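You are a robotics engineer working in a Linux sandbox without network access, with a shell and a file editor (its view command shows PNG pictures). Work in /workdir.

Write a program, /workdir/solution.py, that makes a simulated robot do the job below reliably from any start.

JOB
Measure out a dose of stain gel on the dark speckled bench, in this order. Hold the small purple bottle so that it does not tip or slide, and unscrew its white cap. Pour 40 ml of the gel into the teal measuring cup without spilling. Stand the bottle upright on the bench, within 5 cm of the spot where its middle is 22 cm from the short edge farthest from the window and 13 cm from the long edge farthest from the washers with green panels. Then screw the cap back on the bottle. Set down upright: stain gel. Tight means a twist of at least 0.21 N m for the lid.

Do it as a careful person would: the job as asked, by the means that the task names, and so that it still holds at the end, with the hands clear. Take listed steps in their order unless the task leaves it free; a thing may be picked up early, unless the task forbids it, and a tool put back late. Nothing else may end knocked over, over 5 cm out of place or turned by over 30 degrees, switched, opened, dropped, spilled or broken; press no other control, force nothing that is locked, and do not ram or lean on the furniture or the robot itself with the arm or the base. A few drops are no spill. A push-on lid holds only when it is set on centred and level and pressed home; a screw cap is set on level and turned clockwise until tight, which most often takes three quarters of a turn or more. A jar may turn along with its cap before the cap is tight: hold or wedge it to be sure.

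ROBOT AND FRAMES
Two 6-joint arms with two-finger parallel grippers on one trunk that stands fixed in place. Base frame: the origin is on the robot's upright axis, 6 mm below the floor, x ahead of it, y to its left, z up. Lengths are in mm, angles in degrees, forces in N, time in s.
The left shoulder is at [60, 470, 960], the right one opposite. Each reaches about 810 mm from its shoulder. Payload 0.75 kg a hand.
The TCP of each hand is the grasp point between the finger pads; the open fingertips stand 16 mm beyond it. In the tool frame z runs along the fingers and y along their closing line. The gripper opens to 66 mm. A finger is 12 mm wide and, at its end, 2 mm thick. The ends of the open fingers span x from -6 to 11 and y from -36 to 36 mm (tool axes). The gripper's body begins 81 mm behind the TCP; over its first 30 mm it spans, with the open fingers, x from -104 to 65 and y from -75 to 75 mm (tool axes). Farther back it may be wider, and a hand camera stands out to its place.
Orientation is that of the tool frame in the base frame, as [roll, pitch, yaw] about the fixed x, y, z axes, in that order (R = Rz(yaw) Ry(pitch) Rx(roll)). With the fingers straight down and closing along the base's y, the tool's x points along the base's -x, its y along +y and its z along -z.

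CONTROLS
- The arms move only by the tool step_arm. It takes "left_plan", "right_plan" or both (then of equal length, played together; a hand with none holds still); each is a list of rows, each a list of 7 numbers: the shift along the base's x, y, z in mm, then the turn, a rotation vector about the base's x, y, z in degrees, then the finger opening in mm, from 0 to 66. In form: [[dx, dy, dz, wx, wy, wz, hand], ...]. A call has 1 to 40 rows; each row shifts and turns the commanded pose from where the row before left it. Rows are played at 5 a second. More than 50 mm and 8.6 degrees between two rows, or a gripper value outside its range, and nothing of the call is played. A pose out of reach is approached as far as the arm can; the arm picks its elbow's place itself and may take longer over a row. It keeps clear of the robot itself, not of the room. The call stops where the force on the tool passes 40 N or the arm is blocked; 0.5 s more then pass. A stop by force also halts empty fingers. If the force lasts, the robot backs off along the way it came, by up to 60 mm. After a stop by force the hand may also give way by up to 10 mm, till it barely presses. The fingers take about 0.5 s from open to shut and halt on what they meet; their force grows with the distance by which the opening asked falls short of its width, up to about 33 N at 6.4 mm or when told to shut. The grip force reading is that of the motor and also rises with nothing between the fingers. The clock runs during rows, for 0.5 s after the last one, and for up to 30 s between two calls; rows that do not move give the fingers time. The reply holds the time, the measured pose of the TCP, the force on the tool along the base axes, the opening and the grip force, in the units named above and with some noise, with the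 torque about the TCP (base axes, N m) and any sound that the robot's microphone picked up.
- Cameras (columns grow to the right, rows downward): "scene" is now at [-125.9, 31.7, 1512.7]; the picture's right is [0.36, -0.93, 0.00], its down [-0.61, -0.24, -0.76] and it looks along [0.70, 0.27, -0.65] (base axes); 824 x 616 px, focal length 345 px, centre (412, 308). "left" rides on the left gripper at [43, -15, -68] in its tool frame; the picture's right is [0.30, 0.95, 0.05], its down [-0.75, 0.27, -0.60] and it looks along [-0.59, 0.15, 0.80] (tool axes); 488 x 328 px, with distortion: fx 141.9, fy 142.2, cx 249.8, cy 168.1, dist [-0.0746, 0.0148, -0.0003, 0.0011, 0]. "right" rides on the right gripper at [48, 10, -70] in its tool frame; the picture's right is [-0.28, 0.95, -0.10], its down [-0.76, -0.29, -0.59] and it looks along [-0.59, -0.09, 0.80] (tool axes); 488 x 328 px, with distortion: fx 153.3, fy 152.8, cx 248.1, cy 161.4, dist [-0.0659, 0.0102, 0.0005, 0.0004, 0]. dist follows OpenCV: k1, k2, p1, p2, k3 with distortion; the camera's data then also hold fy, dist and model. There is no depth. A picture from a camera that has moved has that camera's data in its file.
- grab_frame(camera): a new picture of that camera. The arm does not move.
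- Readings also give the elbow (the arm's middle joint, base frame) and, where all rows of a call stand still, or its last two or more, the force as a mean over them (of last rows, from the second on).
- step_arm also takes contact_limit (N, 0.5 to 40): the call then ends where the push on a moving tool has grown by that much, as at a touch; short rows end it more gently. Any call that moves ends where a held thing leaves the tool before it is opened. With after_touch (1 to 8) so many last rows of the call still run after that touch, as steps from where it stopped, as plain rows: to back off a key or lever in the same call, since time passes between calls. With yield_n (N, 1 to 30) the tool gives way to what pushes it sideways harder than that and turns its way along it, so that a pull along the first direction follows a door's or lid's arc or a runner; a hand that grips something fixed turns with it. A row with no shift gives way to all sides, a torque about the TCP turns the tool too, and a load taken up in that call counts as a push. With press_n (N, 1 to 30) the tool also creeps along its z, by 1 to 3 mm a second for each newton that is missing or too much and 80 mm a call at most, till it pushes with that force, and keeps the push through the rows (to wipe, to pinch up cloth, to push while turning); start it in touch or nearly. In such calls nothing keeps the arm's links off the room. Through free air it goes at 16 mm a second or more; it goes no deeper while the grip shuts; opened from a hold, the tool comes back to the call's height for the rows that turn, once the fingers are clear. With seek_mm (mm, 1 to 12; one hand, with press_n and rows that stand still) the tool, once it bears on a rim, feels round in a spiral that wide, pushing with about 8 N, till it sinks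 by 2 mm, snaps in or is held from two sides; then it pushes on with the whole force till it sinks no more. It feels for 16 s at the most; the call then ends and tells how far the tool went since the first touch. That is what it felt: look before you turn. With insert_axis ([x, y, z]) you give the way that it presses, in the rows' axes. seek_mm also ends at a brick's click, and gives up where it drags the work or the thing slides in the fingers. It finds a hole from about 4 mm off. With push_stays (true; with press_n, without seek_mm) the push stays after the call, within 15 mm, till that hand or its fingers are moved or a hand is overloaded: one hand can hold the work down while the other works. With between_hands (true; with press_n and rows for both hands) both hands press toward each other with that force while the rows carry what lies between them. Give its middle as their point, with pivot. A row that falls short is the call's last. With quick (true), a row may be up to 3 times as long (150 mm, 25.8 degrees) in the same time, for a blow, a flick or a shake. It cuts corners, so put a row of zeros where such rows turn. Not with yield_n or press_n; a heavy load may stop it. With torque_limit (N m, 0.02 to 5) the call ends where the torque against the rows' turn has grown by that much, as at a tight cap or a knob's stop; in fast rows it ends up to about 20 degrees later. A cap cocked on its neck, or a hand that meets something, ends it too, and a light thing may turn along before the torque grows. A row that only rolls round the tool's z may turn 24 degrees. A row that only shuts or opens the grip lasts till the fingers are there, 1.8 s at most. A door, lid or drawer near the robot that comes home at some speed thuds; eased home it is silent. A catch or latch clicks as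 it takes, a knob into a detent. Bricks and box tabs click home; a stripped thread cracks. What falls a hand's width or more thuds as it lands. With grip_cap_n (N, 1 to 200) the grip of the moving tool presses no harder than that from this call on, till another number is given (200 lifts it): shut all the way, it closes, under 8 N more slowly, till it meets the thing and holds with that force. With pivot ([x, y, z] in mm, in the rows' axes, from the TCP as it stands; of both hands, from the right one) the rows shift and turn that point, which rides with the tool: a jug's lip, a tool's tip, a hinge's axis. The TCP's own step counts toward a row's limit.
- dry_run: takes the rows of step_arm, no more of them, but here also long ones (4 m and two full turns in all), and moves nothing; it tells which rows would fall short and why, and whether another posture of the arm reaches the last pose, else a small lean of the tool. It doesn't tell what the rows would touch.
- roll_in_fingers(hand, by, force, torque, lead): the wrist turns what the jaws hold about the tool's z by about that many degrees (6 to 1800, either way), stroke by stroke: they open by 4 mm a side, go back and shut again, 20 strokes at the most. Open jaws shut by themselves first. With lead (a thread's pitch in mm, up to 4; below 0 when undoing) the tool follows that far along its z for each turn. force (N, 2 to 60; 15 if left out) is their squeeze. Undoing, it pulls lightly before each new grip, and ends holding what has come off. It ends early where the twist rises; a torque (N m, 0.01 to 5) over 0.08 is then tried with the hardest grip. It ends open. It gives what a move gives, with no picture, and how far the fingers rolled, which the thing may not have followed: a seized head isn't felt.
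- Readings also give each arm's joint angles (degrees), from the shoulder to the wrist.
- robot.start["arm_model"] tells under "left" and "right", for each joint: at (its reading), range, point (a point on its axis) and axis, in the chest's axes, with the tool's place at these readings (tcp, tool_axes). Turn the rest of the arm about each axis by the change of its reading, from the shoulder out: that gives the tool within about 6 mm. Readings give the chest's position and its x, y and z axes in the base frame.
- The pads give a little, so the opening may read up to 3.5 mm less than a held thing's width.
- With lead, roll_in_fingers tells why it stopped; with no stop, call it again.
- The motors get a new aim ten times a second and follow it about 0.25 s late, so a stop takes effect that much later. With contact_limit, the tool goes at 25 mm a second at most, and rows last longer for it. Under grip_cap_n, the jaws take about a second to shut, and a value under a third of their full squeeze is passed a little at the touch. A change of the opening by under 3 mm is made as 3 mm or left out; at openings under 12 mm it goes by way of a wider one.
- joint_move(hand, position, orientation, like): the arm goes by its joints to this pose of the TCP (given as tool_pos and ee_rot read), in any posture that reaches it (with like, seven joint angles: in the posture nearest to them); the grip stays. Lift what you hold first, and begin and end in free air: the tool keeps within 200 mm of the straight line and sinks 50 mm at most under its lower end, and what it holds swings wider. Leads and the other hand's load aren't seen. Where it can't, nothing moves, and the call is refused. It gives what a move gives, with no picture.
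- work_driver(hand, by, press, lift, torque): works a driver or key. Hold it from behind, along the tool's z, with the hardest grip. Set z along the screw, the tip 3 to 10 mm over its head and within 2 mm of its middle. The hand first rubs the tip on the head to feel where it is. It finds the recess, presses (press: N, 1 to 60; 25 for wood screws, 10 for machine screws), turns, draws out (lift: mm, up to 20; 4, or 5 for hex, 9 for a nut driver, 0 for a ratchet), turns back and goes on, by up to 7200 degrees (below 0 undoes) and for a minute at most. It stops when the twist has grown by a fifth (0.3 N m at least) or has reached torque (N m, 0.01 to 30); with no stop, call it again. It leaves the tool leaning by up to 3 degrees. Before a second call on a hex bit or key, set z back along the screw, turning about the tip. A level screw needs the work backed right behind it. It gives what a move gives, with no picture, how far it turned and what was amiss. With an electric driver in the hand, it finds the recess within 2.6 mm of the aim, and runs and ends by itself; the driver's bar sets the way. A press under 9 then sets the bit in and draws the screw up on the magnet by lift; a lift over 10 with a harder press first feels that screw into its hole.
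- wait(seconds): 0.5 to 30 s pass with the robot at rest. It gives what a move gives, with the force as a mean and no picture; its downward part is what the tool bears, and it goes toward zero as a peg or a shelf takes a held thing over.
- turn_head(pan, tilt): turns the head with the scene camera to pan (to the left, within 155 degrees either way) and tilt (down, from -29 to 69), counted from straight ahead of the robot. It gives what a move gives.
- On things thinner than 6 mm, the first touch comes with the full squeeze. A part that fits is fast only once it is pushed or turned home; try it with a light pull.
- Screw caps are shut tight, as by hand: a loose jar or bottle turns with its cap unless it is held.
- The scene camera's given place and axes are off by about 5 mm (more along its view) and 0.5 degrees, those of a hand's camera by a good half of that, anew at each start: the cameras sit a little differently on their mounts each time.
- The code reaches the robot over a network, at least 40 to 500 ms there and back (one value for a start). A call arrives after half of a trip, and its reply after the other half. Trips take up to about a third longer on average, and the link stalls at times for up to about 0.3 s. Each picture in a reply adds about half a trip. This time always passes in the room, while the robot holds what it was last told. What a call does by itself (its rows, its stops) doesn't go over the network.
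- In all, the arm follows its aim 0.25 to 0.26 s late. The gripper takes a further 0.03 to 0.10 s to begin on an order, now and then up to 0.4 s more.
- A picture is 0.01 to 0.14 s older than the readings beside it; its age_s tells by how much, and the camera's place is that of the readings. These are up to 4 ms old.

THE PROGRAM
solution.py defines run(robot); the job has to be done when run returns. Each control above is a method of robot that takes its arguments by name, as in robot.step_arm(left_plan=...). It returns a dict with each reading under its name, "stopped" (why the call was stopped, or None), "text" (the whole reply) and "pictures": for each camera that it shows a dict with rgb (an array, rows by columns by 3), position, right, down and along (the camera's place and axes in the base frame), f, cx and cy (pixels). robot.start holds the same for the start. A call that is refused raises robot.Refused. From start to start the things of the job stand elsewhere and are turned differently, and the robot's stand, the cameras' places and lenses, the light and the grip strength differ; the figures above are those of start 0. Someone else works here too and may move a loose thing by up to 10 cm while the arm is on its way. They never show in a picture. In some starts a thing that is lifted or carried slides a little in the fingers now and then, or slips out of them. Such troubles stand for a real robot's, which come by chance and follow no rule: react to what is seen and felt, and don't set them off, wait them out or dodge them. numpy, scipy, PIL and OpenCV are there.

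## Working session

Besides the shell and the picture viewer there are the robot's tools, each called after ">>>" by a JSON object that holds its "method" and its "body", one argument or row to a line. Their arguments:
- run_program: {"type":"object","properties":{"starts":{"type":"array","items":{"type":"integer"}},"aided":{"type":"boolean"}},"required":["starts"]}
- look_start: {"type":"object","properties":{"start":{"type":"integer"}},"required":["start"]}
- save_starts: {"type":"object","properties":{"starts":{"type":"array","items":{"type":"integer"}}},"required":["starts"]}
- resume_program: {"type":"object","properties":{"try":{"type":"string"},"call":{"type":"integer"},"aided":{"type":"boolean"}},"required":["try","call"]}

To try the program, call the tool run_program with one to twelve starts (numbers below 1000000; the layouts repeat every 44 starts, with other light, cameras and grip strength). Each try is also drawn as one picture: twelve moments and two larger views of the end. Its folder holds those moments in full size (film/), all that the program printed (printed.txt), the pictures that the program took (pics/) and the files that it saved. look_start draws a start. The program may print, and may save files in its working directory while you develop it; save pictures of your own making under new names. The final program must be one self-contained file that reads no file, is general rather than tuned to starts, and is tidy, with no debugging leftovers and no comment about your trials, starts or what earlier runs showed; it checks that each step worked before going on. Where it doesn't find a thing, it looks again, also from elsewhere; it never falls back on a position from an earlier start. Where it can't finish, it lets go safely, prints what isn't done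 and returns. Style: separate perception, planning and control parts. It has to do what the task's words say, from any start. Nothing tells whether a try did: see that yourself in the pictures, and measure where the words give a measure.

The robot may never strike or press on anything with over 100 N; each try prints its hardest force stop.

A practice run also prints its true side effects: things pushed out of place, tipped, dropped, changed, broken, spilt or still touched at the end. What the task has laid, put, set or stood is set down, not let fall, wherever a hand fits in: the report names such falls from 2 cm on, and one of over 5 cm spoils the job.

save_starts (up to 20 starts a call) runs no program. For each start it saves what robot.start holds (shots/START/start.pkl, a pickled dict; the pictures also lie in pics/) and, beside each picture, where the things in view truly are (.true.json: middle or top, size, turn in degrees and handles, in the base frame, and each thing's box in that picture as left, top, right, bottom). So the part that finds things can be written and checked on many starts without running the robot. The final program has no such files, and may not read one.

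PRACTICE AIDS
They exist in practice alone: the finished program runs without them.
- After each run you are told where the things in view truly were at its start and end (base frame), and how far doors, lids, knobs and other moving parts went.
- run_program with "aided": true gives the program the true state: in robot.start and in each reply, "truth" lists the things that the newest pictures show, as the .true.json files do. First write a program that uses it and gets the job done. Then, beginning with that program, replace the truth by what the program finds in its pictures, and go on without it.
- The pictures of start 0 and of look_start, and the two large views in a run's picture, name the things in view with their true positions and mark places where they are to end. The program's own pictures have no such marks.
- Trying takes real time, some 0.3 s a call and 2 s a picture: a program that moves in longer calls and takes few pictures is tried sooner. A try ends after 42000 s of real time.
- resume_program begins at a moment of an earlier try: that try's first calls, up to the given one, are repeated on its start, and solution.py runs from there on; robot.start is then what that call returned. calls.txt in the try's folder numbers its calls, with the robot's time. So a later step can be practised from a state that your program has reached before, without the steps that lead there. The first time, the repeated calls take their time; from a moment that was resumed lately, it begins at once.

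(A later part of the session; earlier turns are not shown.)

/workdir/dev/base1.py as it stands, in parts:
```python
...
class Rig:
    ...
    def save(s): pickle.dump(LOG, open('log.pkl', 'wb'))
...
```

>>> {"method": "run_program", "body": {
  "starts": [5025,44006,50036,56069,62099,68129,74158,80187,86217,92246,98277,104307],
  "aided": false
}}

```text
start 5025: the program ran to its end; ended at 442 s after 258 calls; force stops 0; side effects: none; picture: runs/034_start5025/film.png
truly, at the start (base frame, mm): stain gel bottle middle [495.0, -21.0, 947.0], turned 117.0 degrees; measuring cup middle [626.0, -67.0, 920.0], turned -149.0 degrees; folding bench top top [1200.0, -186.0, 883.0], turned -42.0 degrees; lid middle [495.0, -21.0, 1004.0], turned -170.0 degrees
truly, at the end (base frame, mm): stain gel bottle middle [507.0, 63.0, 947.0], turned 105.0 degrees; measuring cup middle [626.0, -67.0, 920.0], turned -149.0 degrees; folding bench top top [1200.0, -186.0, 883.0], turned -42.0 degrees; yellow cleaning cloth middle [626.0, 331.0, 884.0], its own corners [[616.0, 201.0, 885.0], [752.0, 343.0, 884.0], [639.0, 455.0, 884.0], [503.0, 312.0, 884.0]], 100% lying open; dolly peg middle [755.0, 495.0, 894.0], turned -55.0 degrees; dolly peg middle [776.0, 510.0, 894.0], turned -55.0 degrees
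truly, parts that move: blank card drawer slides from 0 (shut) to 300 (open) mm: 0 at the start, 0 to 0 on the way, 0 at the end
The cup holds about 39 ml.

start 44006: the program ran to its end; ended at 527 s after 319 calls; force stops 0; side effects: none; picture: runs/034_start44006/film.png
truly, at the start (base frame, mm): stain gel bottle middle [459.0, 78.0, 935.0], turned -55.0 degrees; measuring cup middle [666.0, 71.0, 909.0], turned -56.0 degrees; folding bench top top [1138.0, 309.0, 871.0], turned -1.0 degrees; lid middle [459.0, 78.0, 993.0], turned 19.0 degrees; yellow cleaning cloth middle [366.0, 323.0, 872.0], its own corners [[443.0, 219.0, 873.0], [453.0, 415.0, 873.0], [294.0, 425.0, 872.0], [285.0, 229.0, 872.0]], 100% lying open; detergent pod middle [522.0, 258.0, 885.0], turned -27.0 degrees; detergent pod middle [564.0, 233.0, 885.0], turned -25.0 degrees; detergent pod middle [550.0, 302.0, 885.0], turned -31.0 degrees; pod tub middle [582.0, 256.0, 894.0], turned -29.0 degrees; detergent pod middle [596.0, 273.0, 885.0], turned -31.0 degrees; dolly peg middle [334.0, 489.0, 882.0], turned 4.0 degrees; detergent pod middle [617.0, 209.0, 885.0], turned -26.0 degrees; dolly peg middle [333.0, 515.0, 882.0], turned 4.0 degrees; detergent pod middle [643.0, 254.0, 885.0], turned -25.0 degrees; dolly peg middle [439.0, 496.0, 882.0], turned -176.0 degrees; dolly peg middle [331.0, 541.0, 882.0], turned 4.0 degrees
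truly, at the end (base frame, mm): stain gel bottle middle [438.0, 69.0, 935.0], turned -27.0 degrees; measuring cup middle [666.0, 71.0, 909.0], turned -56.0 degrees; folding bench top top [1138.0, 309.0, 871.0], turned -1.0 degrees; lid middle [680.0, 484.0, 1062.0], turned 22.0 degrees; spray bottle middle [585.0, 635.0, 1006.0], turned 55.0 degrees; dolly peg middle [439.0, 496.0, 882.0], turned -176.0 degrees; dolly peg middle [437.0, 522.0, 882.0], turned -176.0 degrees; opened detergent bottle middle [680.0, 484.0, 970.0], turned 22.0 degrees; dolly peg middle [436.0, 548.0, 882.0], turned -176.0 degrees; dolly peg middle [434.0, 574.0, 882.0], turned -176.0 degrees; peg tray middle [383.0, 545.0, 889.0], turned 4.0 degrees; dolly peg middle [432.0, 600.0, 882.0], turned -176.0 degrees; lid middle [794.0, 490.0, 1062.0], turned 59.0 degrees; dolly peg middle [334.0, 489.0, 882.0], turned 4.0 degrees; dolly peg middle [333.0, 515.0, 882.0], turned 4.0 degrees; dolly peg middle [331.0, 541.0, 882.0], turned 4.0 degrees
truly, parts that move: spray bottle trigger turns from 0 (shut) to 20 (open) degrees: -0 at the start, -0 to -0 on the way, -0 at the end; blank card drawer slides from 0 (shut) to 300 (open) mm: 50.8 at the start, 50.8 to 50.8 on the way, 50.8 at the end
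Not done: unscrewing the cap (the fingers missed the cap or lost the bottle).
Not done: pouring 40 ml (the bottle isn't open).
Not done: screwing the cap on (the cap wasn't taken off).
The cup holds about 0 ml.

start 50036: the program ran to its end; ended at 442 s after 241 calls; force stops 0; side effects: none; picture: runs/034_start50036/film.png
truly, at the start (base frame, mm): stain gel bottle middle [331.0, 131.0, 946.0], turned -81.0 degrees; measuring cup middle [640.0, -42.0, 919.0], turned 8.0 degrees; folding bench top top [1139.0, 273.0, 882.0], turned -2.0 degrees; lid middle [331.0, 131.0, 1003.0], turned -30.0 degrees; yellow cleaning cloth middle [367.0, 302.0, 883.0], its own corners [[443.0, 196.0, 883.0], [456.0, 392.0, 883.0], [297.0, 405.0, 883.0], [284.0, 208.0, 883.0]], 100% lying open; detergent pod middle [490.0, 197.0, 895.0], turned 0.0 degrees; detergent pod middle [495.0, 249.0, 895.0], turned -4.0 degrees; detergent pod middle [539.0, 194.0, 895.0], turned 3.0 degrees; pod tub middle [544.0, 223.0, 904.0], turned -1.0 degrees; detergent pod middle [549.0, 245.0, 895.0], turned -3.0 degrees; detergent pod middle [597.0, 198.0, 895.0], turned 2.0 degrees; detergent pod middle [599.0, 250.0, 895.0], turned 3.0 degrees
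truly, at the end (base frame, mm): stain gel bottle middle [445.0, 23.0, 946.0], turned -91.0 degrees; measuring cup middle [640.0, -42.0, 919.0], turned 8.0 degrees; folding bench top top [1139.0, 273.0, 882.0], turned -2.0 degrees; lid middle [692.0, 439.0, 1072.0], turned -28.0 degrees; spray bottle middle [599.0, 625.0, 1017.0], turned 20.0 degrees; dolly peg middle [460.0, 475.0, 893.0], turned 149.0 degrees; dolly peg middle [473.0, 498.0, 893.0], turned 149.0 degrees; dolly peg middle [486.0, 520.0, 893.0], turned 149.0 degrees; dolly peg middle [500.0, 542.0, 893.0], turned 149.0 degrees; opened detergent bottle middle [692.0, 439.0, 981.0], turned -28.0 degrees; peg tray middle [441.0, 547.0, 899.0], turned -31.0 degrees; dolly peg middle [513.0, 564.0, 893.0], turned 149.0 degrees; lid middle [785.0, 465.0, 1072.0], turned -14.0 degrees; dolly peg middle [370.0, 530.0, 893.0], turned -31.0 degrees; dolly peg middle [383.0, 552.0, 893.0], turned -31.0 degrees; dolly peg middle [397.0, 574.0, 893.0], turned -31.0 degrees
truly, parts that move: spray bottle trigger turns from 0 (shut) to 20 (open) degrees: -0 at the start, -0 to -0 on the way, -0 at the end; blank card drawer slides from 0 (shut) to 300 (open) mm: 27.7 at the start, 27.7 to 27.7 on the way, 27.7 at the end
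The cup holds about 39 ml.

start 56069: the program ran to its end; ended at 488 s after 312 calls; force stops 0; side effects: none; picture: runs/034_start56069/film.png
truly, at the start (base frame, mm): stain gel bottle middle [523.0, -114.0, 935.0], turned 164.0 degrees; measuring cup middle [510.0, -202.0, 908.0], turned -99.0 degrees; folding bench top top [1213.0, 143.0, 871.0], turned -1.0 degrees; dolly peg middle [414.0, 474.0, 882.0], turned 1.0 degrees; dolly peg middle [414.0, 500.0, 882.0], turned 1.0 degrees; dolly peg middle [415.0, 448.0, 882.0], turned 1.0 degrees; dolly peg middle [415.0, 422.0, 882.0], turned 1.0 degrees; dolly peg middle [416.0, 396.0, 882.0], turned 1.0 degrees; lid middle [523.0, -114.0, 992.0], turned -120.0 degrees; peg tray middle [467.0, 449.0, 888.0], turned 1.0 degrees; spray bottle trigger middle [654.0, 501.0, 1096.0], turned to -0.0 degrees (shut 0.0, open 20.0); dolly peg middle [519.0, 476.0, 882.0], turned -179.0 degrees; dolly peg middle [519.0, 502.0, 882.0], turned -179.0 degrees; dolly peg middle [520.0, 450.0, 882.0], turned -179.0 degrees; dolly peg middle [520.0, 424.0, 882.0], turned -179.0 degrees; dolly peg middle [521.0, 398.0, 882.0], turned -179.0 degrees
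truly, at the end (base frame, mm): stain gel bottle middle [504.0, -85.0, 935.0], turned 112.0 degrees; measuring cup middle [510.0, -202.0, 908.0], turned -99.0 degrees; folding bench top top [1213.0, 143.0, 871.0], turned -1.0 degrees; spray bottle trigger middle [654.0, 501.0, 1096.0], turned to -0.0 degrees (shut 0.0, open 20.0); spray bottle middle [682.0, 478.0, 1006.0], turned -39.0 degrees; peg tray middle [467.0, 449.0, 888.0], turned 1.0 degrees; dolly peg middle [519.0, 476.0, 882.0], turned -179.0 degrees; dolly peg middle [520.0, 450.0, 882.0], turned -179.0 degrees; dolly peg middle [519.0, 502.0, 882.0], turned -179.0 degrees; dolly peg middle [520.0, 424.0, 882.0], turned -179.0 degrees; dolly peg middle [414.0, 474.0, 882.0], turned 1.0 degrees; dolly peg middle [415.0, 448.0, 882.0], turned 1.0 degrees; dolly peg middle [414.0, 500.0, 882.0], turned 1.0 degrees; dolly peg middle [415.0, 422.0, 882.0], turned 1.0 degrees; dolly peg middle [521.0, 398.0, 882.0], turned -179.0 degrees; dolly peg middle [416.0, 396.0, 882.0], turned 1.0 degrees
truly, parts that move: spray bottle trigger turns from 0 (shut) to 20 (open) degrees: -0 at the start, -0 to -0 on the way, -0 at the end; blank card drawer slides from 0 (shut) to 300 (open) mm: 0 at the start, 0 to 0 on the way, 0 at the end
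The cup holds about 39 ml.

start 62099: the program ran to its end; ended at 600 s after 303 calls; force stops 0; side effects: none; picture: runs/034_start62099/film.png
truly, at the start (base frame, mm): stain gel bottle middle [416.0, -34.0, 943.0], turned 163.0 degrees; measuring cup middle [704.0, -182.0, 917.0], turned 140.0 degrees; folding bench top top [1239.0, 189.0, 879.0], turned 1.0 degrees; lid middle [416.0, -34.0, 1000.0], turned 163.0 degrees; yellow cleaning cloth middle [467.0, 174.0, 880.0], its own corners [[548.0, 73.0, 881.0], [550.0, 269.0, 881.0], [391.0, 273.0, 880.0], [389.0, 77.0, 880.0]], 100% lying open; dolly peg middle [432.0, 359.0, 890.0], turned 1.0 degrees; dolly peg middle [432.0, 385.0, 890.0], turned 1.0 degrees; dolly peg middle [431.0, 411.0, 890.0], turned 1.0 degrees
truly, at the end (base frame, mm): stain gel bottle middle [549.0, -87.0, 943.0], turned 161.0 degrees; measuring cup middle [704.0, -182.0, 917.0], turned 140.0 degrees; folding bench top top [1239.0, 189.0, 879.0], turned 1.0 degrees; spray bottle trigger middle [662.0, 516.0, 1105.0], turned to -0.0 degrees (shut 0.0, open 20.0); spray bottle middle [691.0, 494.0, 1014.0], turned -37.0 degrees; dolly peg middle [430.0, 463.0, 890.0], turned 1.0 degrees; dolly peg middle [431.0, 437.0, 890.0], turned 1.0 degrees; dolly peg middle [535.0, 465.0, 890.0], turned -179.0 degrees; peg tray middle [484.0, 412.0, 897.0], turned 1.0 degrees; dolly peg middle [536.0, 439.0, 890.0], turned -179.0 degrees; dolly peg middle [431.0, 411.0, 890.0], turned 1.0 degrees; dolly peg middle [536.0, 413.0, 890.0], turned -179.0 degrees; dolly peg middle [432.0, 385.0, 890.0], turned 1.0 degrees; dolly peg middle [537.0, 387.0, 890.0], turned -179.0 degrees; dolly peg middle [432.0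, 359.0, 890.0], turned 1.0 degrees; dolly peg middle [537.0, 361.0, 890.0], turned -179.0 degrees
truly, parts that move: spray bottle trigger turns from 0 (shut) to 20 (open) degrees: -0 at the start, -0 to -0 on the way, -0 at the end
The cup holds about 39 ml.

start 68129: the program ran to its end; ended at 510 s after 291 calls; force stops 0; side effects: none; picture: runs/034_start68129/film.png
truly, at the start (base frame, mm): stain gel bottle middle [508.0, -61.0, 948.0], turned -7.0 degrees; measuring cup middle [651.0, 36.0, 922.0], turned -23.0 degrees; folding bench top top [1231.0, 277.0, 884.0], turned 4.0 degrees; dolly peg middle [399.0, 474.0, 895.0], turned 17.0 degrees; dolly peg middle [407.0, 449.0, 895.0], turned 17.0 degrees; dolly peg middle [415.0, 425.0, 895.0], turned 17.0 degrees; dolly peg middle [422.0, 400.0, 895.0], turned 17.0 degrees; lid middle [508.0, -61.0, 1005.0], turned 21.0 degrees; dolly peg middle [430.0, 375.0, 895.0], turned 17.0 degrees; peg tray middle [465.0, 440.0, 902.0], turned 17.0 degrees; dolly peg middle [500.0, 505.0, 895.0], turned -163.0 degrees; dolly peg middle [507.0, 480.0, 895.0], turned -163.0 degrees; dolly peg middle [515.0, 455.0, 895.0], turned -163.0 degrees; spray bottle trigger middle [626.0, 588.0, 1110.0], turned to -0.0 degrees (shut 0.0, open 20.0); dolly peg middle [523.0, 430.0, 895.0], turned -163.0 degrees; dolly peg middle [530.0, 406.0, 895.0], turned -163.0 degrees
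truly, at the end (base frame, mm): stain gel bottle middle [567.0, -44.0, 948.0], turned 15.0 degrees; measuring cup middle [651.0, 36.0, 922.0], turned -23.0 degrees; folding bench top top [1231.0, 277.0, 884.0], turned 4.0 degrees; spray bottle trigger middle [626.0, 588.0, 1110.0], turned to -0.0 degrees (shut 0.0, open 20.0); spray bottle middle [658.0, 569.0, 1019.0], turned -31.0 degrees; dolly peg middle [507.0, 480.0, 895.0], turned -163.0 degrees; peg tray middle [465.0, 440.0, 902.0], turned 17.0 degrees; dolly peg middle [500.0, 505.0, 895.0], turned -163.0 degrees; dolly peg middle [515.0, 455.0, 895.0], turned -163.0 degrees; dolly peg middle [407.0, 449.0, 895.0], turned 17.0 degrees; dolly peg middle [399.0, 474.0, 895.0], turned 17.0 degrees; dolly peg middle [415.0, 425.0, 895.0], turned 17.0 degrees; dolly peg middle [523.0, 430.0, 895.0], turned -163.0 degrees; dolly peg middle [422.0, 400.0, 895.0], turned 17.0 degrees; dolly peg middle [530.0, 406.0, 895.0], turned -163.0 degrees; dolly peg middle [430.0, 375.0, 895.0], turned 17.0 degrees
truly, parts that move: spray bottle trigger turns from 0 (shut) to 20 (open) degrees: -0 at the start, -0 to -0 on the way, -0 at the end
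The cup holds about 40 ml.

start 74158: the program ran to its end; ended at 472 s after 288 calls; force stops 0; side effects: none; picture: runs/034_start74158/film.png
truly, at the start (base frame, mm): stain gel bottle middle [553.0, 6.0, 935.0], turned -79.0 degrees; measuring cup middle [654.0, 52.0, 908.0], turned -7.0 degrees; folding bench top top [1179.0, 254.0, 871.0], turned 2.0 degrees; yellow cleaning cloth middle [407.0, 224.0, 872.0], its own corners [[491.0, 124.0, 873.0], [489.0, 320.0, 872.0], [330.0, 321.0, 872.0], [332.0, 124.0, 872.0]], 100% lying open; lid middle [553.0, 6.0, 992.0], turned -36.0 degrees; dolly peg middle [355.0, 406.0, 882.0], turned -15.0 degrees; dolly peg middle [362.0, 432.0, 882.0], turned -15.0 degrees; dolly peg middle [457.0, 379.0, 882.0], turned 165.0 degrees; detergent pod middle [585.0, 198.0, 884.0], turned 13.0 degrees; detergent pod middle [595.0, 147.0, 884.0], turned 17.0 degrees; dolly peg middle [369.0, 457.0, 882.0], turned -15.0 degrees; dolly peg middle [464.0, 404.0, 882.0], turned 165.0 degrees; peg tray middle [420.0, 443.0, 888.0], turned -15.0 degrees
truly, at the end (base frame, mm): stain gel bottle middle [509.0, -48.0, 935.0], turned -44.0 degrees; measuring cup middle [654.0, 52.0, 908.0], turned -7.0 degrees; folding bench top top [1179.0, 254.0, 871.0], turned 2.0 degrees; lid middle [712.0, 398.0, 1061.0], turned -45.0 degrees; spray bottle middle [623.0, 539.0, 1006.0], turned 4.0 degrees; dolly peg middle [484.0, 479.0, 882.0], turned 165.0 degrees; dolly peg middle [477.0, 454.0, 882.0], turned 165.0 degrees; dolly peg middle [470.0, 429.0, 882.0], turned 165.0 degrees; dolly peg middle [464.0, 404.0, 882.0], turned 165.0 degrees; peg tray middle [420.0, 443.0, 888.0], turned -15.0 degrees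; dolly peg middle [457.0, 379.0, 882.0], turned 165.0 degrees; dolly peg middle [383.0, 507.0, 882.0], turned -15.0 degrees; dolly peg middle [376.0, 482.0, 882.0], turned -15.0 degrees; dolly peg middle [369.0, 457.0, 882.0], turned -15.0 degrees; dolly peg middle [362.0, 432.0, 882.0], turned -15.0 degrees; opened detergent bottle middle [712.0, 398.0, 970.0], turned -45.0 degrees
truly, parts that move: spray bottle trigger turns from 0 (shut) to 20 (open) degrees: -0 at the start, -0 to -0 on the way, -0 at the end; blank card drawer slides from 0 (shut) to 300 (open) mm: 50.1 at the start, 50.1 to 50.1 on the way, 50.1 at the end
The cup holds about 39 ml.

start 80187: the program ran to its end; ended at 493 s after 287 calls; force stops 0; side effects: none; picture: runs/034_start80187/film.png
truly, at the start (base frame, mm): stain gel bottle middle [425.0, 42.0, 951.0], turned -97.0 degrees; measuring cup middle [603.0, -21.0, 925.0], turned 121.0 degrees; folding bench top top [1187.0, 217.0, 887.0], turned 2.0 degrees; lid middle [425.0, 42.0, 1007.0], turned -97.0 degrees; yellow cleaning cloth middle [415.0, 192.0, 888.0], its own corners [[497.0, 91.0, 889.0], [497.0, 288.0, 888.0], [338.0, 290.0, 888.0], [339.0, 93.0, 888.0]], 100% lying open; dolly peg middle [394.0, 370.0, 898.0], turned -10.0 degrees; detergent pod middle [561.0, 213.0, 900.0], turned 37.0 degrees; dolly peg middle [398.0, 395.0, 898.0], turned -10.0 degrees; detergent pod middle [591.0, 170.0, 900.0], turned 41.0 degrees; dolly peg middle [403.0, 421.0, 898.0], turned -10.0 degrees; dolly peg middle [498.0, 352.0, 898.0], turned 170.0 degrees; detergent pod middle [604.0, 245.0, 900.0], turned 38.0 degrees; peg tray middle [455.0, 412.0, 904.0], turned -10.0 degrees
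truly, at the end (base frame, mm): stain gel bottle middle [510.0, -77.0, 951.0], turned -96.0 degrees; measuring cup middle [603.0, -21.0, 925.0], turned 121.0 degrees; folding bench top top [1187.0, 217.0, 887.0], turned 2.0 degrees; spray bottle trigger middle [596.0, 526.0, 1112.0], turned to -0.0 degrees (shut 0.0, open 20.0); spray bottle middle [632.0, 520.0, 1022.0], turned -10.0 degrees; lid middle [727.0, 350.0, 1077.0], turned 13.0 degrees; dolly peg middle [515.0, 455.0, 898.0], turned 170.0 degrees; dolly peg middle [511.0, 429.0, 898.0], turned 170.0 degrees; dolly peg middle [411.0, 472.0, 898.0], turned -10.0 degrees; peg tray middle [455.0, 412.0, 904.0], turned -10.0 degrees; dolly peg middle [407.0, 447.0, 898.0], turned -10.0 degrees; dolly peg middle [506.0, 403.0, 898.0], turned 170.0 degrees; dolly peg middle [403.0, 421.0, 898.0], turned -10.0 degrees; dolly peg middle [502.0, 378.0, 898.0], turned 170.0 degrees; dolly peg middle [398.0, 395.0, 898.0], turned -10.0 degrees; dolly peg middle [498.0, 352.0, 898.0], turned 170.0 degrees
truly, parts that move: spray bottle trigger turns from 0 (shut) to 20 (open) degrees: -0 at the start, -0 to -0 on the way, -0 at the end
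The cup holds about 39 ml.

start 86217: the program ran to its end; ended at 514 s after 332 calls; force stops 0; side effects: none; picture: runs/034_start86217/film.png
truly, at the start (base frame, mm): stain gel bottle middle [491.0, -178.0, 953.0], turned -87.0 degrees; measuring cup middle [604.0, -69.0, 927.0], turned -162.0 degrees; folding bench top top [1200.0, 160.0, 889.0], turned 1.0 degrees; lid middle [491.0, -178.0, 1010.0], turned -87.0 degrees; dolly peg middle [382.0, 423.0, 900.0], turned 31.0 degrees; dolly peg middle [396.0, 401.0, 900.0], turned 31.0 degrees; dolly peg middle [409.0, 379.0, 900.0], turned 31.0 degrees; dolly peg middle [423.0, 357.0, 900.0], turned 31.0 degrees; peg tray middle [454.0, 406.0, 907.0], turned 31.0 degrees; dolly peg middle [472.0, 478.0, 900.0], turned -149.0 degrees; dolly peg middle [436.0, 334.0, 900.0], turned 31.0 degrees; spray bottle trigger middle [624.0, 477.0, 1114.0], turned to -0.0 degrees (shut 0.0, open 20.0); dolly peg middle [486.0, 455.0, 900.0], turned -149.0 degrees; dolly peg middle [499.0, 433.0, 900.0], turned -149.0 degrees; dolly peg middle [513.0, 411.0, 900.0], turned -149.0 degrees; dolly peg middle [526.0, 389.0, 900.0], turned -149.0 degrees
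truly, at the end (base frame, mm): stain gel bottle middle [521.0, -125.0, 953.0], turned -66.0 degrees; measuring cup middle [604.0, -69.0, 927.0], turned -162.0 degrees; folding bench top top [1200.0, 160.0, 889.0], turned 1.0 degrees; spray bottle trigger middle [624.0, 477.0, 1114.0], turned to -0.0 degrees (shut 0.0, open 20.0); spray bottle middle [660.0, 472.0, 1024.0], turned -7.0 degrees; dolly peg middle [472.0, 478.0, 900.0], turned -149.0 degrees; dolly peg middle [486.0, 455.0, 900.0], turned -149.0 degrees; dolly peg middle [499.0, 433.0, 900.0], turned -149.0 degrees; dolly peg middle [513.0, 411.0, 900.0], turned -149.0 degrees; peg tray middle [454.0, 406.0, 907.0], turned 31.0 degrees; dolly peg middle [526.0, 389.0, 900.0], turned -149.0 degrees; dolly peg middle [382.0, 423.0, 900.0], turned 31.0 degrees; dolly peg middle [396.0, 401.0, 900.0], turned 31.0 degrees; dolly peg middle [409.0, 379.0, 900.0], turned 31.0 degrees; dolly peg middle [423.0, 357.0, 900.0], turned 31.0 degrees; lid middle [747.0, 325.0, 1080.0], turned -16.0 degrees
truly, parts that move: spray bottle trigger turns from 0 (shut) to 20 (open) degrees: -0 at the start, -0 to -0 on the way, -0 at the end
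The cup holds about 39 ml.

start 92246: the program ran to its end; ended at 558 s after 277 calls; force stops 1, the hardest at 40 N; side effects: none; picture: runs/034_start92246/film.png
truly, at the start (base frame, mm): stain gel bottle middle [564.0, -50.0, 948.0], turned 142.0 degrees; measuring cup middle [671.0, 82.0, 921.0], turned 170.0 degrees; folding bench top top [1161.0, 287.0, 884.0], turned 7.0 degrees; yellow cleaning cloth middle [394.0, 200.0, 885.0], its own corners [[484.0, 107.0, 885.0], [468.0, 303.0, 885.0], [310.0, 292.0, 885.0], [326.0, 96.0, 885.0]], 100% lying open; lid middle [564.0, -50.0, 1005.0], turned -167.0 degrees; dolly peg middle [405.0, 375.0, 895.0], turned 36.0 degrees; dolly peg middle [390.0, 396.0, 895.0], turned 36.0 degrees; dolly peg middle [374.0, 417.0, 895.0], turned 36.0 degrees; detergent pod middle [574.0, 227.0, 897.0], turned 32.0 degrees; detergent pod middle [600.0, 182.0, 897.0], turned 36.0 degrees; dolly peg middle [359.0, 438.0, 895.0], turned 36.0 degrees; dolly peg middle [343.0, 458.0, 895.0], turned 36.0 degrees
truly, at the end (base frame, mm): stain gel bottle middle [516.0, -68.0, 948.0], turned 141.0 degrees; measuring cup middle [671.0, 82.0, 921.0], turned 170.0 degrees; folding bench top top [1161.0, 287.0, 884.0], turned 7.0 degrees; lid middle [685.0, 389.0, 1074.0], turned -40.0 degrees; spray bottle middle [570.0, 539.0, 1019.0], turned -47.0 degrees; dolly peg middle [474.0, 458.0, 895.0], turned -144.0 degrees; dolly peg middle [459.0, 479.0, 895.0], turned -144.0 degrees; dolly peg middle [490.0, 437.0, 895.0], turned -144.0 degrees; dolly peg middle [443.0, 500.0, 895.0], turned -144.0 degrees; dolly peg middle [428.0, 521.0, 895.0], turned -144.0 degrees; peg tray middle [417.0,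 448.0, 901.0], turned 36.0 degrees; opened detergent bottle middle [685.0, 389.0, 983.0], turned -40.0 degrees; dolly peg middle [390.0, 396.0, 895.0], turned 36.0 degrees; lid middle [788.0, 425.0, 1074.0], turned 17.0 degrees; dolly peg middle [374.0, 417.0, 895.0], turned 36.0 degrees; dolly peg middle [405.0, 375.0, 895.0], turned 36.0 degrees
truly, parts that move: spray bottle trigger turns from 0 (shut) to 20 (open) degrees: -0 at the start, -0 to -0 on the way, -0 at the end
The cup holds about 39 ml.

start 98277: the program ran to its end; ended at 442 s after 249 calls; force stops 0; side effects: none; picture: runs/034_start98277/film.png
truly, at the start (base frame, mm): stain gel bottle middle [406.0, 66.0, 935.0], turned 69.0 degrees; measuring cup middle [581.0, -13.0, 909.0], turned 130.0 degrees; folding bench top top [1181.0, 194.0, 872.0], turned -4.0 degrees; lid middle [406.0, 66.0, 992.0], turned 90.0 degrees; yellow cleaning cloth middle [410.0, 245.0, 872.0], its own corners [[483.0, 137.0, 873.0], [501.0, 333.0, 873.0], [344.0, 350.0, 872.0], [325.0, 154.0, 872.0]], 100% lying open; detergent pod middle [548.0, 199.0, 885.0], turned -26.0 degrees; dolly peg middle [397.0, 422.0, 882.0], turned -15.0 degrees; detergent pod middle [575.0, 244.0, 885.0], turned -30.0 degrees; detergent pod middle [591.0, 175.0, 885.0], turned -23.0 degrees; dolly peg middle [404.0, 447.0, 882.0], turned -15.0 degrees; dolly peg middle [498.0, 394.0, 882.0], turned 165.0 degrees; pod tub middle [608.0, 198.0, 894.0], turned -27.0 degrees; dolly peg middle [411.0, 472.0, 882.0], turned -15.0 degrees; detergent pod middle [622.0, 216.0, 885.0], turned -29.0 degrees; dolly peg middle [505.0, 419.0, 882.0], turned 165.0 degrees; peg tray middle [461.0, 458.0, 889.0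], turned -15.0 degrees
truly, at the end (base frame, mm): stain gel bottle middle [480.0, -35.0, 935.0], turned 64.0 degrees; measuring cup middle [581.0, -13.0, 909.0], turned 130.0 degrees; folding bench top top [1181.0, 194.0, 872.0], turned -4.0 degrees; lid middle [736.0, 372.0, 1062.0], turned -40.0 degrees; spray bottle middle [651.0, 555.0, 1006.0], turned -15.0 degrees; peg tray middle [461.0, 458.0, 889.0], turned -15.0 degrees; dolly peg middle [512.0, 445.0, 882.0], turned 165.0 degrees; dolly peg middle [519.0, 470.0, 882.0], turned 165.0 degrees; dolly peg middle [505.0, 419.0, 882.0], turned 165.0 degrees; dolly peg middle [526.0, 495.0, 882.0], turned 165.0 degrees; dolly peg middle [411.0, 472.0, 882.0], turned -15.0 degrees; dolly peg middle [417.0, 497.0, 882.0], turned -15.0 degrees; dolly peg middle [498.0, 394.0, 882.0], turned 165.0 degrees; dolly peg middle [404.0, 447.0, 882.0], turned -15.0 degrees; dolly peg middle [424.0, 522.0, 882.0], turned -15.0 degrees; dolly peg middle [397.0, 422.0, 882.0], turned -15.0 degrees
truly, parts that move: spray bottle trigger turns from 0 (shut) to 20 (open) degrees: -0 at the start, -0 to -0 on the way, -0 at the end; blank card drawer slides from 0 (shut) to 300 (open) mm: 41.8 at the start, 41.8 to 41.8 on the way, 41.8 at the end
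The cup holds about 40 ml.

start 104307: the program ran to its end; ended at 602 s after 419 calls; force stops 0; side effects: none; picture: runs/034_start104307/film.png
truly, at the start (base frame, mm): stain gel bottle middle [502.0, 112.0, 938.0], turned 88.0 degrees; measuring cup middle [685.0, -150.0, 912.0], turned -59.0 degrees; folding bench top top [1205.0, -243.0, 874.0], turned -39.0 degrees; lid middle [502.0, 112.0, 995.0], turned 114.0 degrees
truly, at the end (base frame, mm): stain gel bottle middle [505.0, -27.0, 938.0], turned 97.0 degrees; measuring cup middle [685.0, -150.0, 912.0], turned -58.0 degrees; folding bench top top [1205.0, -243.0, 874.0], turned -39.0 degrees; dolly peg middle [711.0, 446.0, 885.0], turned -38.0 degrees; dolly peg middle [727.0, 466.0, 885.0], turned -38.0 degrees; dolly peg middle [743.0, 487.0, 885.0], turned -38.0 degrees; yellow cleaning cloth middle [606.0, 246.0, 875.0], its own corners [[603.0, 116.0, 876.0], [732.0, 265.0, 876.0], [613.0, 370.0, 875.0], [484.0, 222.0, 875.0]], 100% lying open; dolly peg middle [758.0, 507.0, 885.0], turned -38.0 degrees; peg tray middle [768.0, 434.0, 892.0], turned -38.0 degrees
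truly, parts that move: blank card drawer slides from 0 (shut) to 300 (open) mm: 32.1 at the start, 32.1 to 32.1 on the way, 32.1 at the end
The cup holds about 39 ml.
```

```bash
cd /workdir; python -c "
from PIL import Image
im=Image.open('runs/034_start44006/film.png');print(im.size);im.thumbnail((1500,1500));im.save('/tmp/a.png')"; ls runs/034_start44006 runs/034_start44006/pics | tr '\n' ' '; sed -n 1,5p runs/034_start44006/calls.txt | cut -c1-220; grep -n "    def \|^class \|^def " src/5_job.py | cut -c1-70 | tr '\n' ' '
```

```text
(1280, 1000)
runs/034_start44006: calls.txt film film.png pics printed.txt solution.py  runs/034_start44006/pics: 000_left.json 000_left.png 000_right.json 000_right.png 000_scene.json 000_scene.png 009_scene.json 009_scene.png 011_scene.json 011_scene.png 013_scene.json 013_scene.png 015_scene.json 015_scene.png 017_scene.json 017_scene.png 019_scene.json 019_scene.png 021_scene.json 021_scene.png 022_right.json 022_right.png 025_right.json 025_right.png 027_right.json 027_right.png 030_right.json 030_right.png 032_right.json 032_right.png 035_right.json 035_right.png 037_right.json 037_right.png 041_scene.json 041_scene.png 042_right.json 042_right.png 045_right.json 045_right.png 047_right.json 047_right.png 050_right.json 050_right.png 052_right.json 052_right.png 055_right.json 055_right.png 057_right.json 057_right.png 061_scene.json 061_scene.png 062_left.json 062_left.png 065_left.json 065_left.png 067_left.json 067_left.png 070_left.json 070_left.png 072_left.json 072_left.png 074_left.json 074_left.png 077_left.json 077_left.png 081_scene.json 081_scene.png 084_scene.json 084_scene.png 087_scene.json 087_scene.png 088_left.json 088_left.png 094_left.json 094_left.png 097_left.json 097_left.png 103_right.json 103_right.png 106_right.json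 106_right.png 336_left.json 336_left.png 338_left.json 338_left.png 341_left.json 341_left.png 343_left.json 343_left.png 354_left.json 354_left.png 360_scene.json 360_scene.png 1 1.1 s wait
2 4.7 s step_arm
3 6.2 s joint_move
4 9.2 s step_arm
5 10.7 s joint_move
14:def between(value, limits): 18:class Scene: 21:    def __init__(self, rig): 29:    def bottle(self): 33:    def cup(self): 37:    def goal(self): 41:    def posts(self): 45:    def places(self): 48:    def scan(self): 53:    def find_window(self): 65:    def spot(self, view, name): 73:    def find(self, *names): 85:    def has_changed(self, *names): 96:    def map_bench(self): 108:    def explore(self): 115:    def calibrate(self, arm): 141:class Job: 144:    def __init__(self, robot): 153:    def shape(self): 157:    def hand_gap(self): 162:    def choose_hands(self): 163:        def cost(hand): 171:    def come_over(self, arm, pose): 175:    def come_down(arm, pose): 179:    def withdraw(self, arm): 189:    def see_bottle(self, arm, foot): 194:    def close_on_bottle(self, arm, foot, heading): 215:    def grasp_bottle(self, arm, plan): 224:    def hold_bottle(self): 239:    def check_load(self, arm): 256:    def lift_bottle(self, arm): 263:    def swing_bottle(self, arm, plan): 267:    def carry_bottle(self, arm, plan, height): 275:    def lower_bottle(self, arm, place): 290:    def put_aside(self, arm): 299:    def bear_down(self): 305:    def stand_bottle(self, arm, plan): 314:    def take_bottle(self): 339:    def present_bottle(self): 349:    def see_held_bottle(self): 362:    def on_bottle(self, height): 367:    def find_cap(self): 376:    def sweep(self, centre, heading, pitch): 385:    def stroke(self, to_cap, start, end, grip): 397:    def cap_lifts(self): 409:    def cap_comes_off(self, to_cap): 422: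    def check_cap(self): 432:    def unscrew(self): 459:    def cap_offset(self): 465:    def centre_cap(self, heading): 479:    def seat_cap(self): 501:    def tighten(self): 521:    def see_cup(self, cup, tilt, depth): 532:    def reach_cup(self): 544:    def tip_to(self, tilt): 548:        def roll_through(tilts): 552:        def tilt_now(): 559:    def pour_portion(self, cup): 574:    def read_dose(self, cup): 588:    def open_bottle(self): 602:    def pour(self): 616:    def stand_at_goal(self): 627:    def close_bottle(self): 636:    def return_bottle(self): 641:    def let_go(self): 650:    def retire_turner(self): 655:    def lay_cap_down(self): 665:    def check_result(self): 672:def run(robot): 
```

View /tmp/a.png

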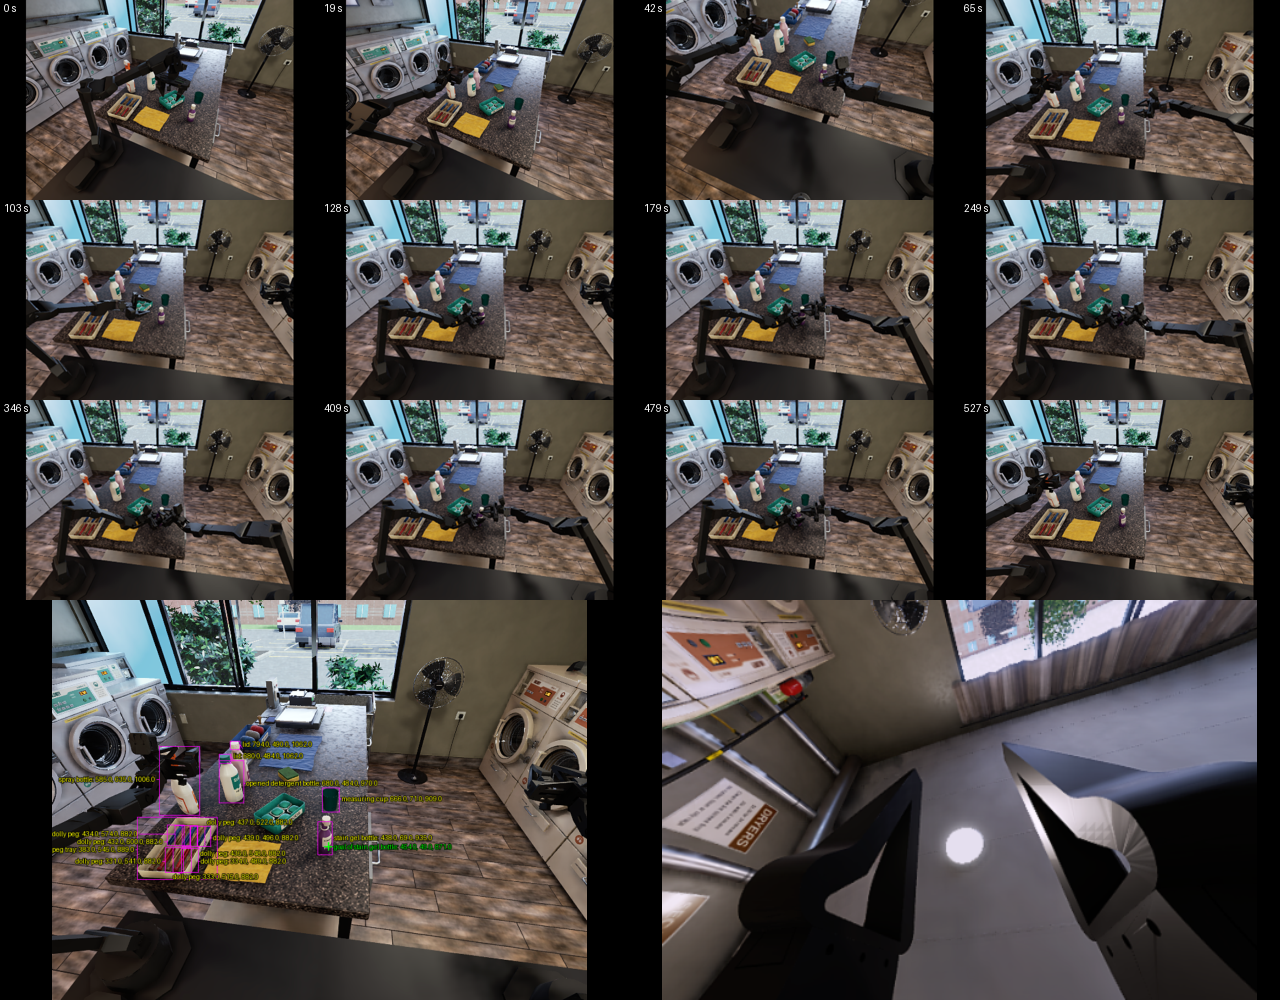

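```bash
cd /workdir; sed -n 1,16p src/5_job.py; sed -n 186,256p src/5_job.py; sed -n 299,520p src/5_job.py
```

```text
# =============================================================================
# The job
# =============================================================================

DOSE, SPOT_RADIUS = 40.0, 50.0
LEAST_SCORE = {"bottle": 0.33, "cup": 0.5, "close": 0.25}  # shares of an outline that are believed
BODY_WIDTH, CAP_WIDTH, EMPTY_WIDTH = (33.0, 48.0), (16.0, 30.0), 8.0
FULL_GRIP, TIGHTENING_GRIP, TIGHT_TWIST = 200.0, 22.0, 0.24
TOO_AWKWARD = 3.5


def between(value, limits):
    return limits[0] < value < limits[1]

        arm.swing(hover(arm.hand, tcp, axes, self.scene.survey.height + 215))
        arm.park()

    def see_bottle(self, arm, foot):
        """The standing bottle near a point, as a hand's camera shows it, or None."""
        seen = find_upright(arm.look(), self.shape, foot, 24, 6)
        return seen if seen is not None and seen.score > LEAST_SCORE["close"] else None

    def close_on_bottle(self, arm, foot, heading):
        """Close in on the bottle by sight and shut the fingers; tells whether they hold it."""
        for _ in range(5):
            seen = self.see_bottle(arm, foot)
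            if seen is None:
                return False
            foot = seen.foot
            tcp, axes = body_grip(foot, heading)
            miss = (tcp - arm.pose[0]) @ about_z(heading)
            if norm(miss / [3.0, 2.5, 4.0]) < 1:
                break
            if abs(miss[1]) > 5 and miss[0] > 30:
                arm.go(*body_grip(foot, heading, miss[0]), within=4)
            arm.go(tcp, axes, stride=10)
        arm.grip(0.0, grip_cap_n=FULL_GRIP)
        if not between(arm.width, BODY_WIDTH):
            arm.grip(OPEN)
            return False
        arm.load = arm.as_load(track(arm.look(), self.shape, foot, UP, BODY_GRIP))
        return True

    def grasp_bottle(self, arm, plan):
        ready = body_grip(plan.foot, plan.heading, 60, 8)
        arm.opening = OPEN
        self.come_over(arm, ready)
        if self.scene.has_changed("bottle", "cup"):
            return False
        self.come_down(arm, ready)
        return not self.scene.has_changed("cup") and self.close_on_bottle(arm, plan.foot, plan.heading)

    def hold_bottle(self):
        """Have the holder take the bottle where it stands, unless it has it."""
        arm, scene = self.holder, self.scene
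        if arm.load or (not arm.parked and self.close_on_bottle(arm, self.hold.foot, self.hold.heading)):
            return
        for _ in range(4):
            self.withdraw(arm)
            scene.find("bottle", "cup")
            self.hold = plan_hold(arm.hand, scene.bottle, scene.posts)
            if self.hold.cost > TOO_AWKWARD:
                self.hold = plan_grasp(arm.hand, scene.bottle, scene.posts)
            if self.grasp_bottle(arm, self.hold):
                return
        raise Trouble("the bottle couldn't be taken again")

    def check_load(self, arm):
        """Note how the bottle sits in the fingers; unless they have it by its body, give it up."""
        if between(arm.width, BODY_WIDTH):
            foot, axis = arm.carried
            seen = track_held(arm.look(), self.shape, foot, axis, BODY_GRIP)
            if seen.score > LEAST_SCORE["close"] and max(norm(seen.foot - foot), angle_between(seen.axis, axis)) > 2.5:
                arm.load = arm.as_load(seen)
            if norm(arm.load.foot) < BODY_GRIP + 16:
                return
        else:
            arm.load = Load(-LIP * arm.load.axis, arm.load.axis)
        if arm.width > EMPTY_WIDTH:
            self.put_aside(arm)
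        arm.release(OPEN)
        self.withdraw(arm)
        raise Slipped("the bottle slipped in the fingers")

    def lift_bottle(self, arm):
    def bear_down(self):
        """Have the holder keep the bottle on the bench, if it stands there."""
        if self.holder.carried[0][2] < self.scene.survey.height + 20:
            self.holder.take_stock()
            self.holder.shift(-9 * UP)

    def stand_bottle(self, arm, plan):
        """Stand the bottle on a planned place; gives its foot."""
        self.carry_bottle(arm, plan, 30)
        seen = self.see_bottle(arm, self.lower_bottle(arm, plan.foot))
        if seen is None:
            self.withdraw(arm)
            raise Slipped("the bottle doesn't stand where it was set down")
        return seen.foot

    def take_bottle(self):
        """Get hold of the bottle, after moving it if both hands can't work on it where it stands."""
        scene = self.scene
        for _ in range(12):
            self.choose_hands()
            holder = self.holder
            here = plan_hold(holder.hand, scene.bottle, scene.posts)
            better = cheapest(plan_hold(holder.hand, place, scene.posts) for place in scene.places)
            grasps = {arm: plan_grasp(arm.hand, scene.bottle, scene.posts) for arm in (holder, self.turner)}
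            carrier = min(grasps, key=lambda arm: grasps[arm].cost)
            aloft = min(here.cost, better.cost) > 1.5 and carrier is holder
            stays = aloft or here.cost < better.cost + 0.5
            self.hold = grasps[holder] if aloft else here
            unready = [arm for arm in (grasps if stays else [carrier]) if arm.hand not in scene.calibrated]
            if unready:
                scene.calibrate(unready[-1])
                continue
            if stays and self.grasp_bottle(holder, self.hold):
                return
            if not stays and self.grasp_bottle(carrier, grasps[carrier]):
                self.stand_bottle(carrier, plan_grasp(carrier.hand, better.foot, scene.posts))
            self.withdraw(holder if stays else carrier)
            scene.find("bottle", "cup")
        raise Trouble("the bottle couldn't be taken")

    def present_bottle(self):
        """Lift the held bottle between the arms if the turner can't get at it; tells whether it did."""
        if isinstance(self.hold, Hold):
            return False
        self.hold = plan_hold_aloft(self.holder.hand, self.scene.survey.height + 60, self.scene.posts)
        self.carry_bottle(self.holder, self.hold, 0)
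        return True

    # ---- the cap ----

    def see_held_bottle(self):
        """Note how far from the holder's reckoning the turner's camera shows the bottle's top."""
        view, (foot, axis) = self.turner.look(), self.holder.carried
        seen = track(view, SHUT_BOTTLE, foot + self.skew, axis, CAP_GRIP)
        wider = find_upright(view, SHUT_BOTTLE, foot + self.skew, 36, 12)
        if wider is not None and wider.score > seen.score + 0.03:
            seen = wider
        if seen.score < LEAST_SCORE["close"]:
            raise Trouble("the held bottle isn't to be seen from the other hand")
        if not wears_cap(view, seen.foot, seen.axis):
            raise Trouble("the cap isn't on the bottle")
        self.skew = seen.foot - foot + CAP_GRIP * (seen.axis - axis)

    def on_bottle(self, height):
        """A point on the held bottle's axis, by the turner's reckoning."""
        foot, axis = self.holder.carried
        return foot + self.skew + height * axis

    def find_cap(self):
        """Bring the turner's open fingers round the cap by sight; gives the way from the holder to the cap."""
        for _ in range(4):
            self.see_held_bottle()
            if norm(self.on_bottle(CAP_GRIP) - self.turner.pose[0]) < 6:
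                break
            self.turner.go(self.on_bottle(CAP_GRIP), side_grip(self.hold.outer, 0.0), within=3, stride=10)
        return self.on_bottle(CAP_GRIP) - self.holder.pose[0]

    def sweep(self, centre, heading, pitch):
        """Swing the turner round a point to a heading; gives the angle that it has turned."""
        turner = self.turner
        turner.take_stock()
        tcp, start = turner.pose[0], heading + wrap(turner.heading - heading)
        shares = np.linspace(0, 1, int(abs(heading - start) / 5) + 2)[1:]
        turner.follow((tcp + s * (centre - tcp), side_grip(start + s * (heading - start), pitch)) for s in shares)
        return abs(wrap(turner.heading - start))

    def stroke(self, to_cap, start, end, grip):
        """Take the cap at one heading and turn it to another; gives the angle."""
        turner, centre = self.turner, self.holder.pose[0] + to_cap
        pitch = stroke_pitch(turner.hand, centre)
        self.sweep(centre, start, pitch)
        if norm(turner.pose[0] - centre) > 3:
            turner.go(centre, side_grip(start, pitch), within=3)
        turner.grip(0.0, grip_cap_n=grip)
        if not between(turner.width, CAP_WIDTH) or not between(self.holder.width, BODY_WIDTH):
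            raise Trouble("the fingers missed the cap or lost the bottle")
        return self.sweep(flat(centre) + (turner.pose[0][2] + THREAD_LEAD * (end - start) / 360) * UP, end, pitch)

    def cap_lifts(self):
        """Pull lightly on the cap, and tell whether the hands part."""
        before = self.hand_gap
        self.turner.take_stock()
        for _ in range(3):
            self.turner.shift(11 * UP, stride=4)
            if self.hand_gap - before > 7:
                self.turner.shift(40 * UP)
                return True
        self.turner.shift(-33 * UP, stride=8)
        return False

    def cap_comes_off(self, to_cap):
        """After the hands have parted, tell whether the turner has the cap alone; else put things back."""
        holder, turner = self.holder, self.turner
        if not between(turner.width, CAP_WIDTH):
            return False
        if not hangs_from(turner.look(), turner.pose[0]):
            return True
        holder.release(OPEN)
        turner.go(self.hold.foot + BODY_GRIP * UP + to_cap, turner.pose[1], within=4, stride=6)
        if not self.close_on_bottle(holder, self.hold.foot, self.hold.heading):
            raise Slipped("the bottle slipped in the fingers")
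        return False

    def check_cap(self):
        """Make sure that the turner has the cap, and see how it sits in the fingers."""
        turner = self.turner
        if turner.load is None or not between(turner.width, CAP_WIDTH):
            turner.load = None
            raise Trouble("the cap isn't in the fingers")
        seen = track(turner.look(), CAP, *turner.carried, 11.0)
        if seen.score > LEAST_SCORE["close"]:
            turner.load = turner.as_load(seen)

    def unscrew(self):
        """Turn the cap stroke by stroke until it lifts off."""
        turner, hold = self.turner, self.hold
        ready = cap_grip(self.holder.carried[0], hold.outer, 55)
        turner.opening = AJAR
        self.bear_down()
        self.come_over(turner, ready)
        to_cap, turned = None, 0.0
        while True:
            if to_cap is None:
                self.come_down(turner, ready)
                to_cap = self.find_cap()
            turned += self.stroke(to_cap, hold.low, hold.high, FULL_GRIP)
            if turned > 240 and self.cap_lifts():
                if self.cap_comes_off(to_cap):
                    break
                to_cap = None
            turner.release(AJAR)
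            if turned > 1200:
                raise Trouble("the cap doesn't come off")
        tcp, axes = turner.pose
        turner.go(tcp + 10 * UP - 60 * axes[:, 2], axes, within=15)
        turner.load = Load((CAP_SEAT + THREAD_LEAD - CAP_GRIP) * UP @ axes, UP @ axes)
        self.scene.shapes["bottle"] = OPEN_BOTTLE
        self.check_cap()
        turner.park()

    def cap_offset(self):
        """The way from the bottle's mouth to the rim of the held cap."""
        holder, turner = self.holder, self.turner
        offset, self.skew = sight_cap_and_neck(holder.look(), turner.look(), holder.carried, turner.carried, self.skew)
        return offset

    def centre_cap(self, heading):
        """Bring the cap over the neck by sight; gives what is left of its offset, and the level tool axes."""
        turner = self.turner
        tcp, axes = upright_pose(turner.load, self.on_bottle(LIP + 20), heading)
        turner.go(tcp, axes, within=4, stride=8)
        offset = self.cap_offset()
        for _ in range(6):
            if norm((offset - 11 * UP) @ about_z(heading) / [1.3, 2.5, 10.0]) < 1:
                break
            turner.take_stock()
            turner.line(turner.pose[0] - offset + 11 * UP, axes, stride=4)
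            offset = self.cap_offset()
        return offset, axes

    def seat_cap(self):
        """Set the cap on the neck, and make sure that it has sunk to the thread and hides it."""
        holder, turner = self.holder, self.turner
        heading = min(self.hold.outer + SHORT_STROKE, self.hold.high)
        ready = cap_grip(self.on_bottle(0), heading, 50, 45)
        self.come_over(turner, ready)
        self.come_down(turner, ready)
        for _ in range(6):
            self.check_cap()
            offset, axes = self.centre_cap(heading)
            mouth = turner.aimed_pose[0] + axes @ turner.load.foot - offset
            for pose in hooking_poses(turner.hand, turner.load, axes, mouth, offset[2]):
                turner.line(*pose, stride=1.5, swing=2)
            offset = turner.carried[0] - self.on_bottle(LIP)
            sunk = offset[2] < -9 and norm(flat(offset)) < 12
            if sunk and wears_cap(turner.look(), self.on_bottle(0), holder.carried[1]):
                self.scene.shapes["bottle"] = SHUT_BOTTLE
                return
            turner.shift(55 * UP)
            turner.go(*ready, within=6)
        raise Trouble("the cap doesn't go onto the neck")

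    def tighten(self):
        """Turn the cap until it resists twice running; the light grip slips before the thread can strip."""
        turner, hold = self.turner, self.hold
        self.bear_down()
        turner.relax()
        turned = self.sweep(turner.pose[0] - 3 * UP, hold.low, turner.pitch)
        rim, axis = turner.carried
        to_cap, twists, firm = rim + (CAP_GRIP - CAP_SEAT - 2) * axis - self.holder.pose[0], [], 0
        turner.release(AJAR)
        while firm < 2:
            if turned > 900:
                raise Trouble("the cap doesn't feel tight")
            start = min(hold.low + 30, hold.high) if firm else hold.high
            turned += self.stroke(to_cap, start, hold.low, TIGHTENING_GRIP if turned < 600 else FULL_GRIP)
            twists.append(turner.twist)
            firm = firm + 1 if twists[-1] - np.median(twists[:3]) > TIGHT_TWIST and turned > 240 else 0
            turner.release(AJAR)

    # ---- the dose ----
```

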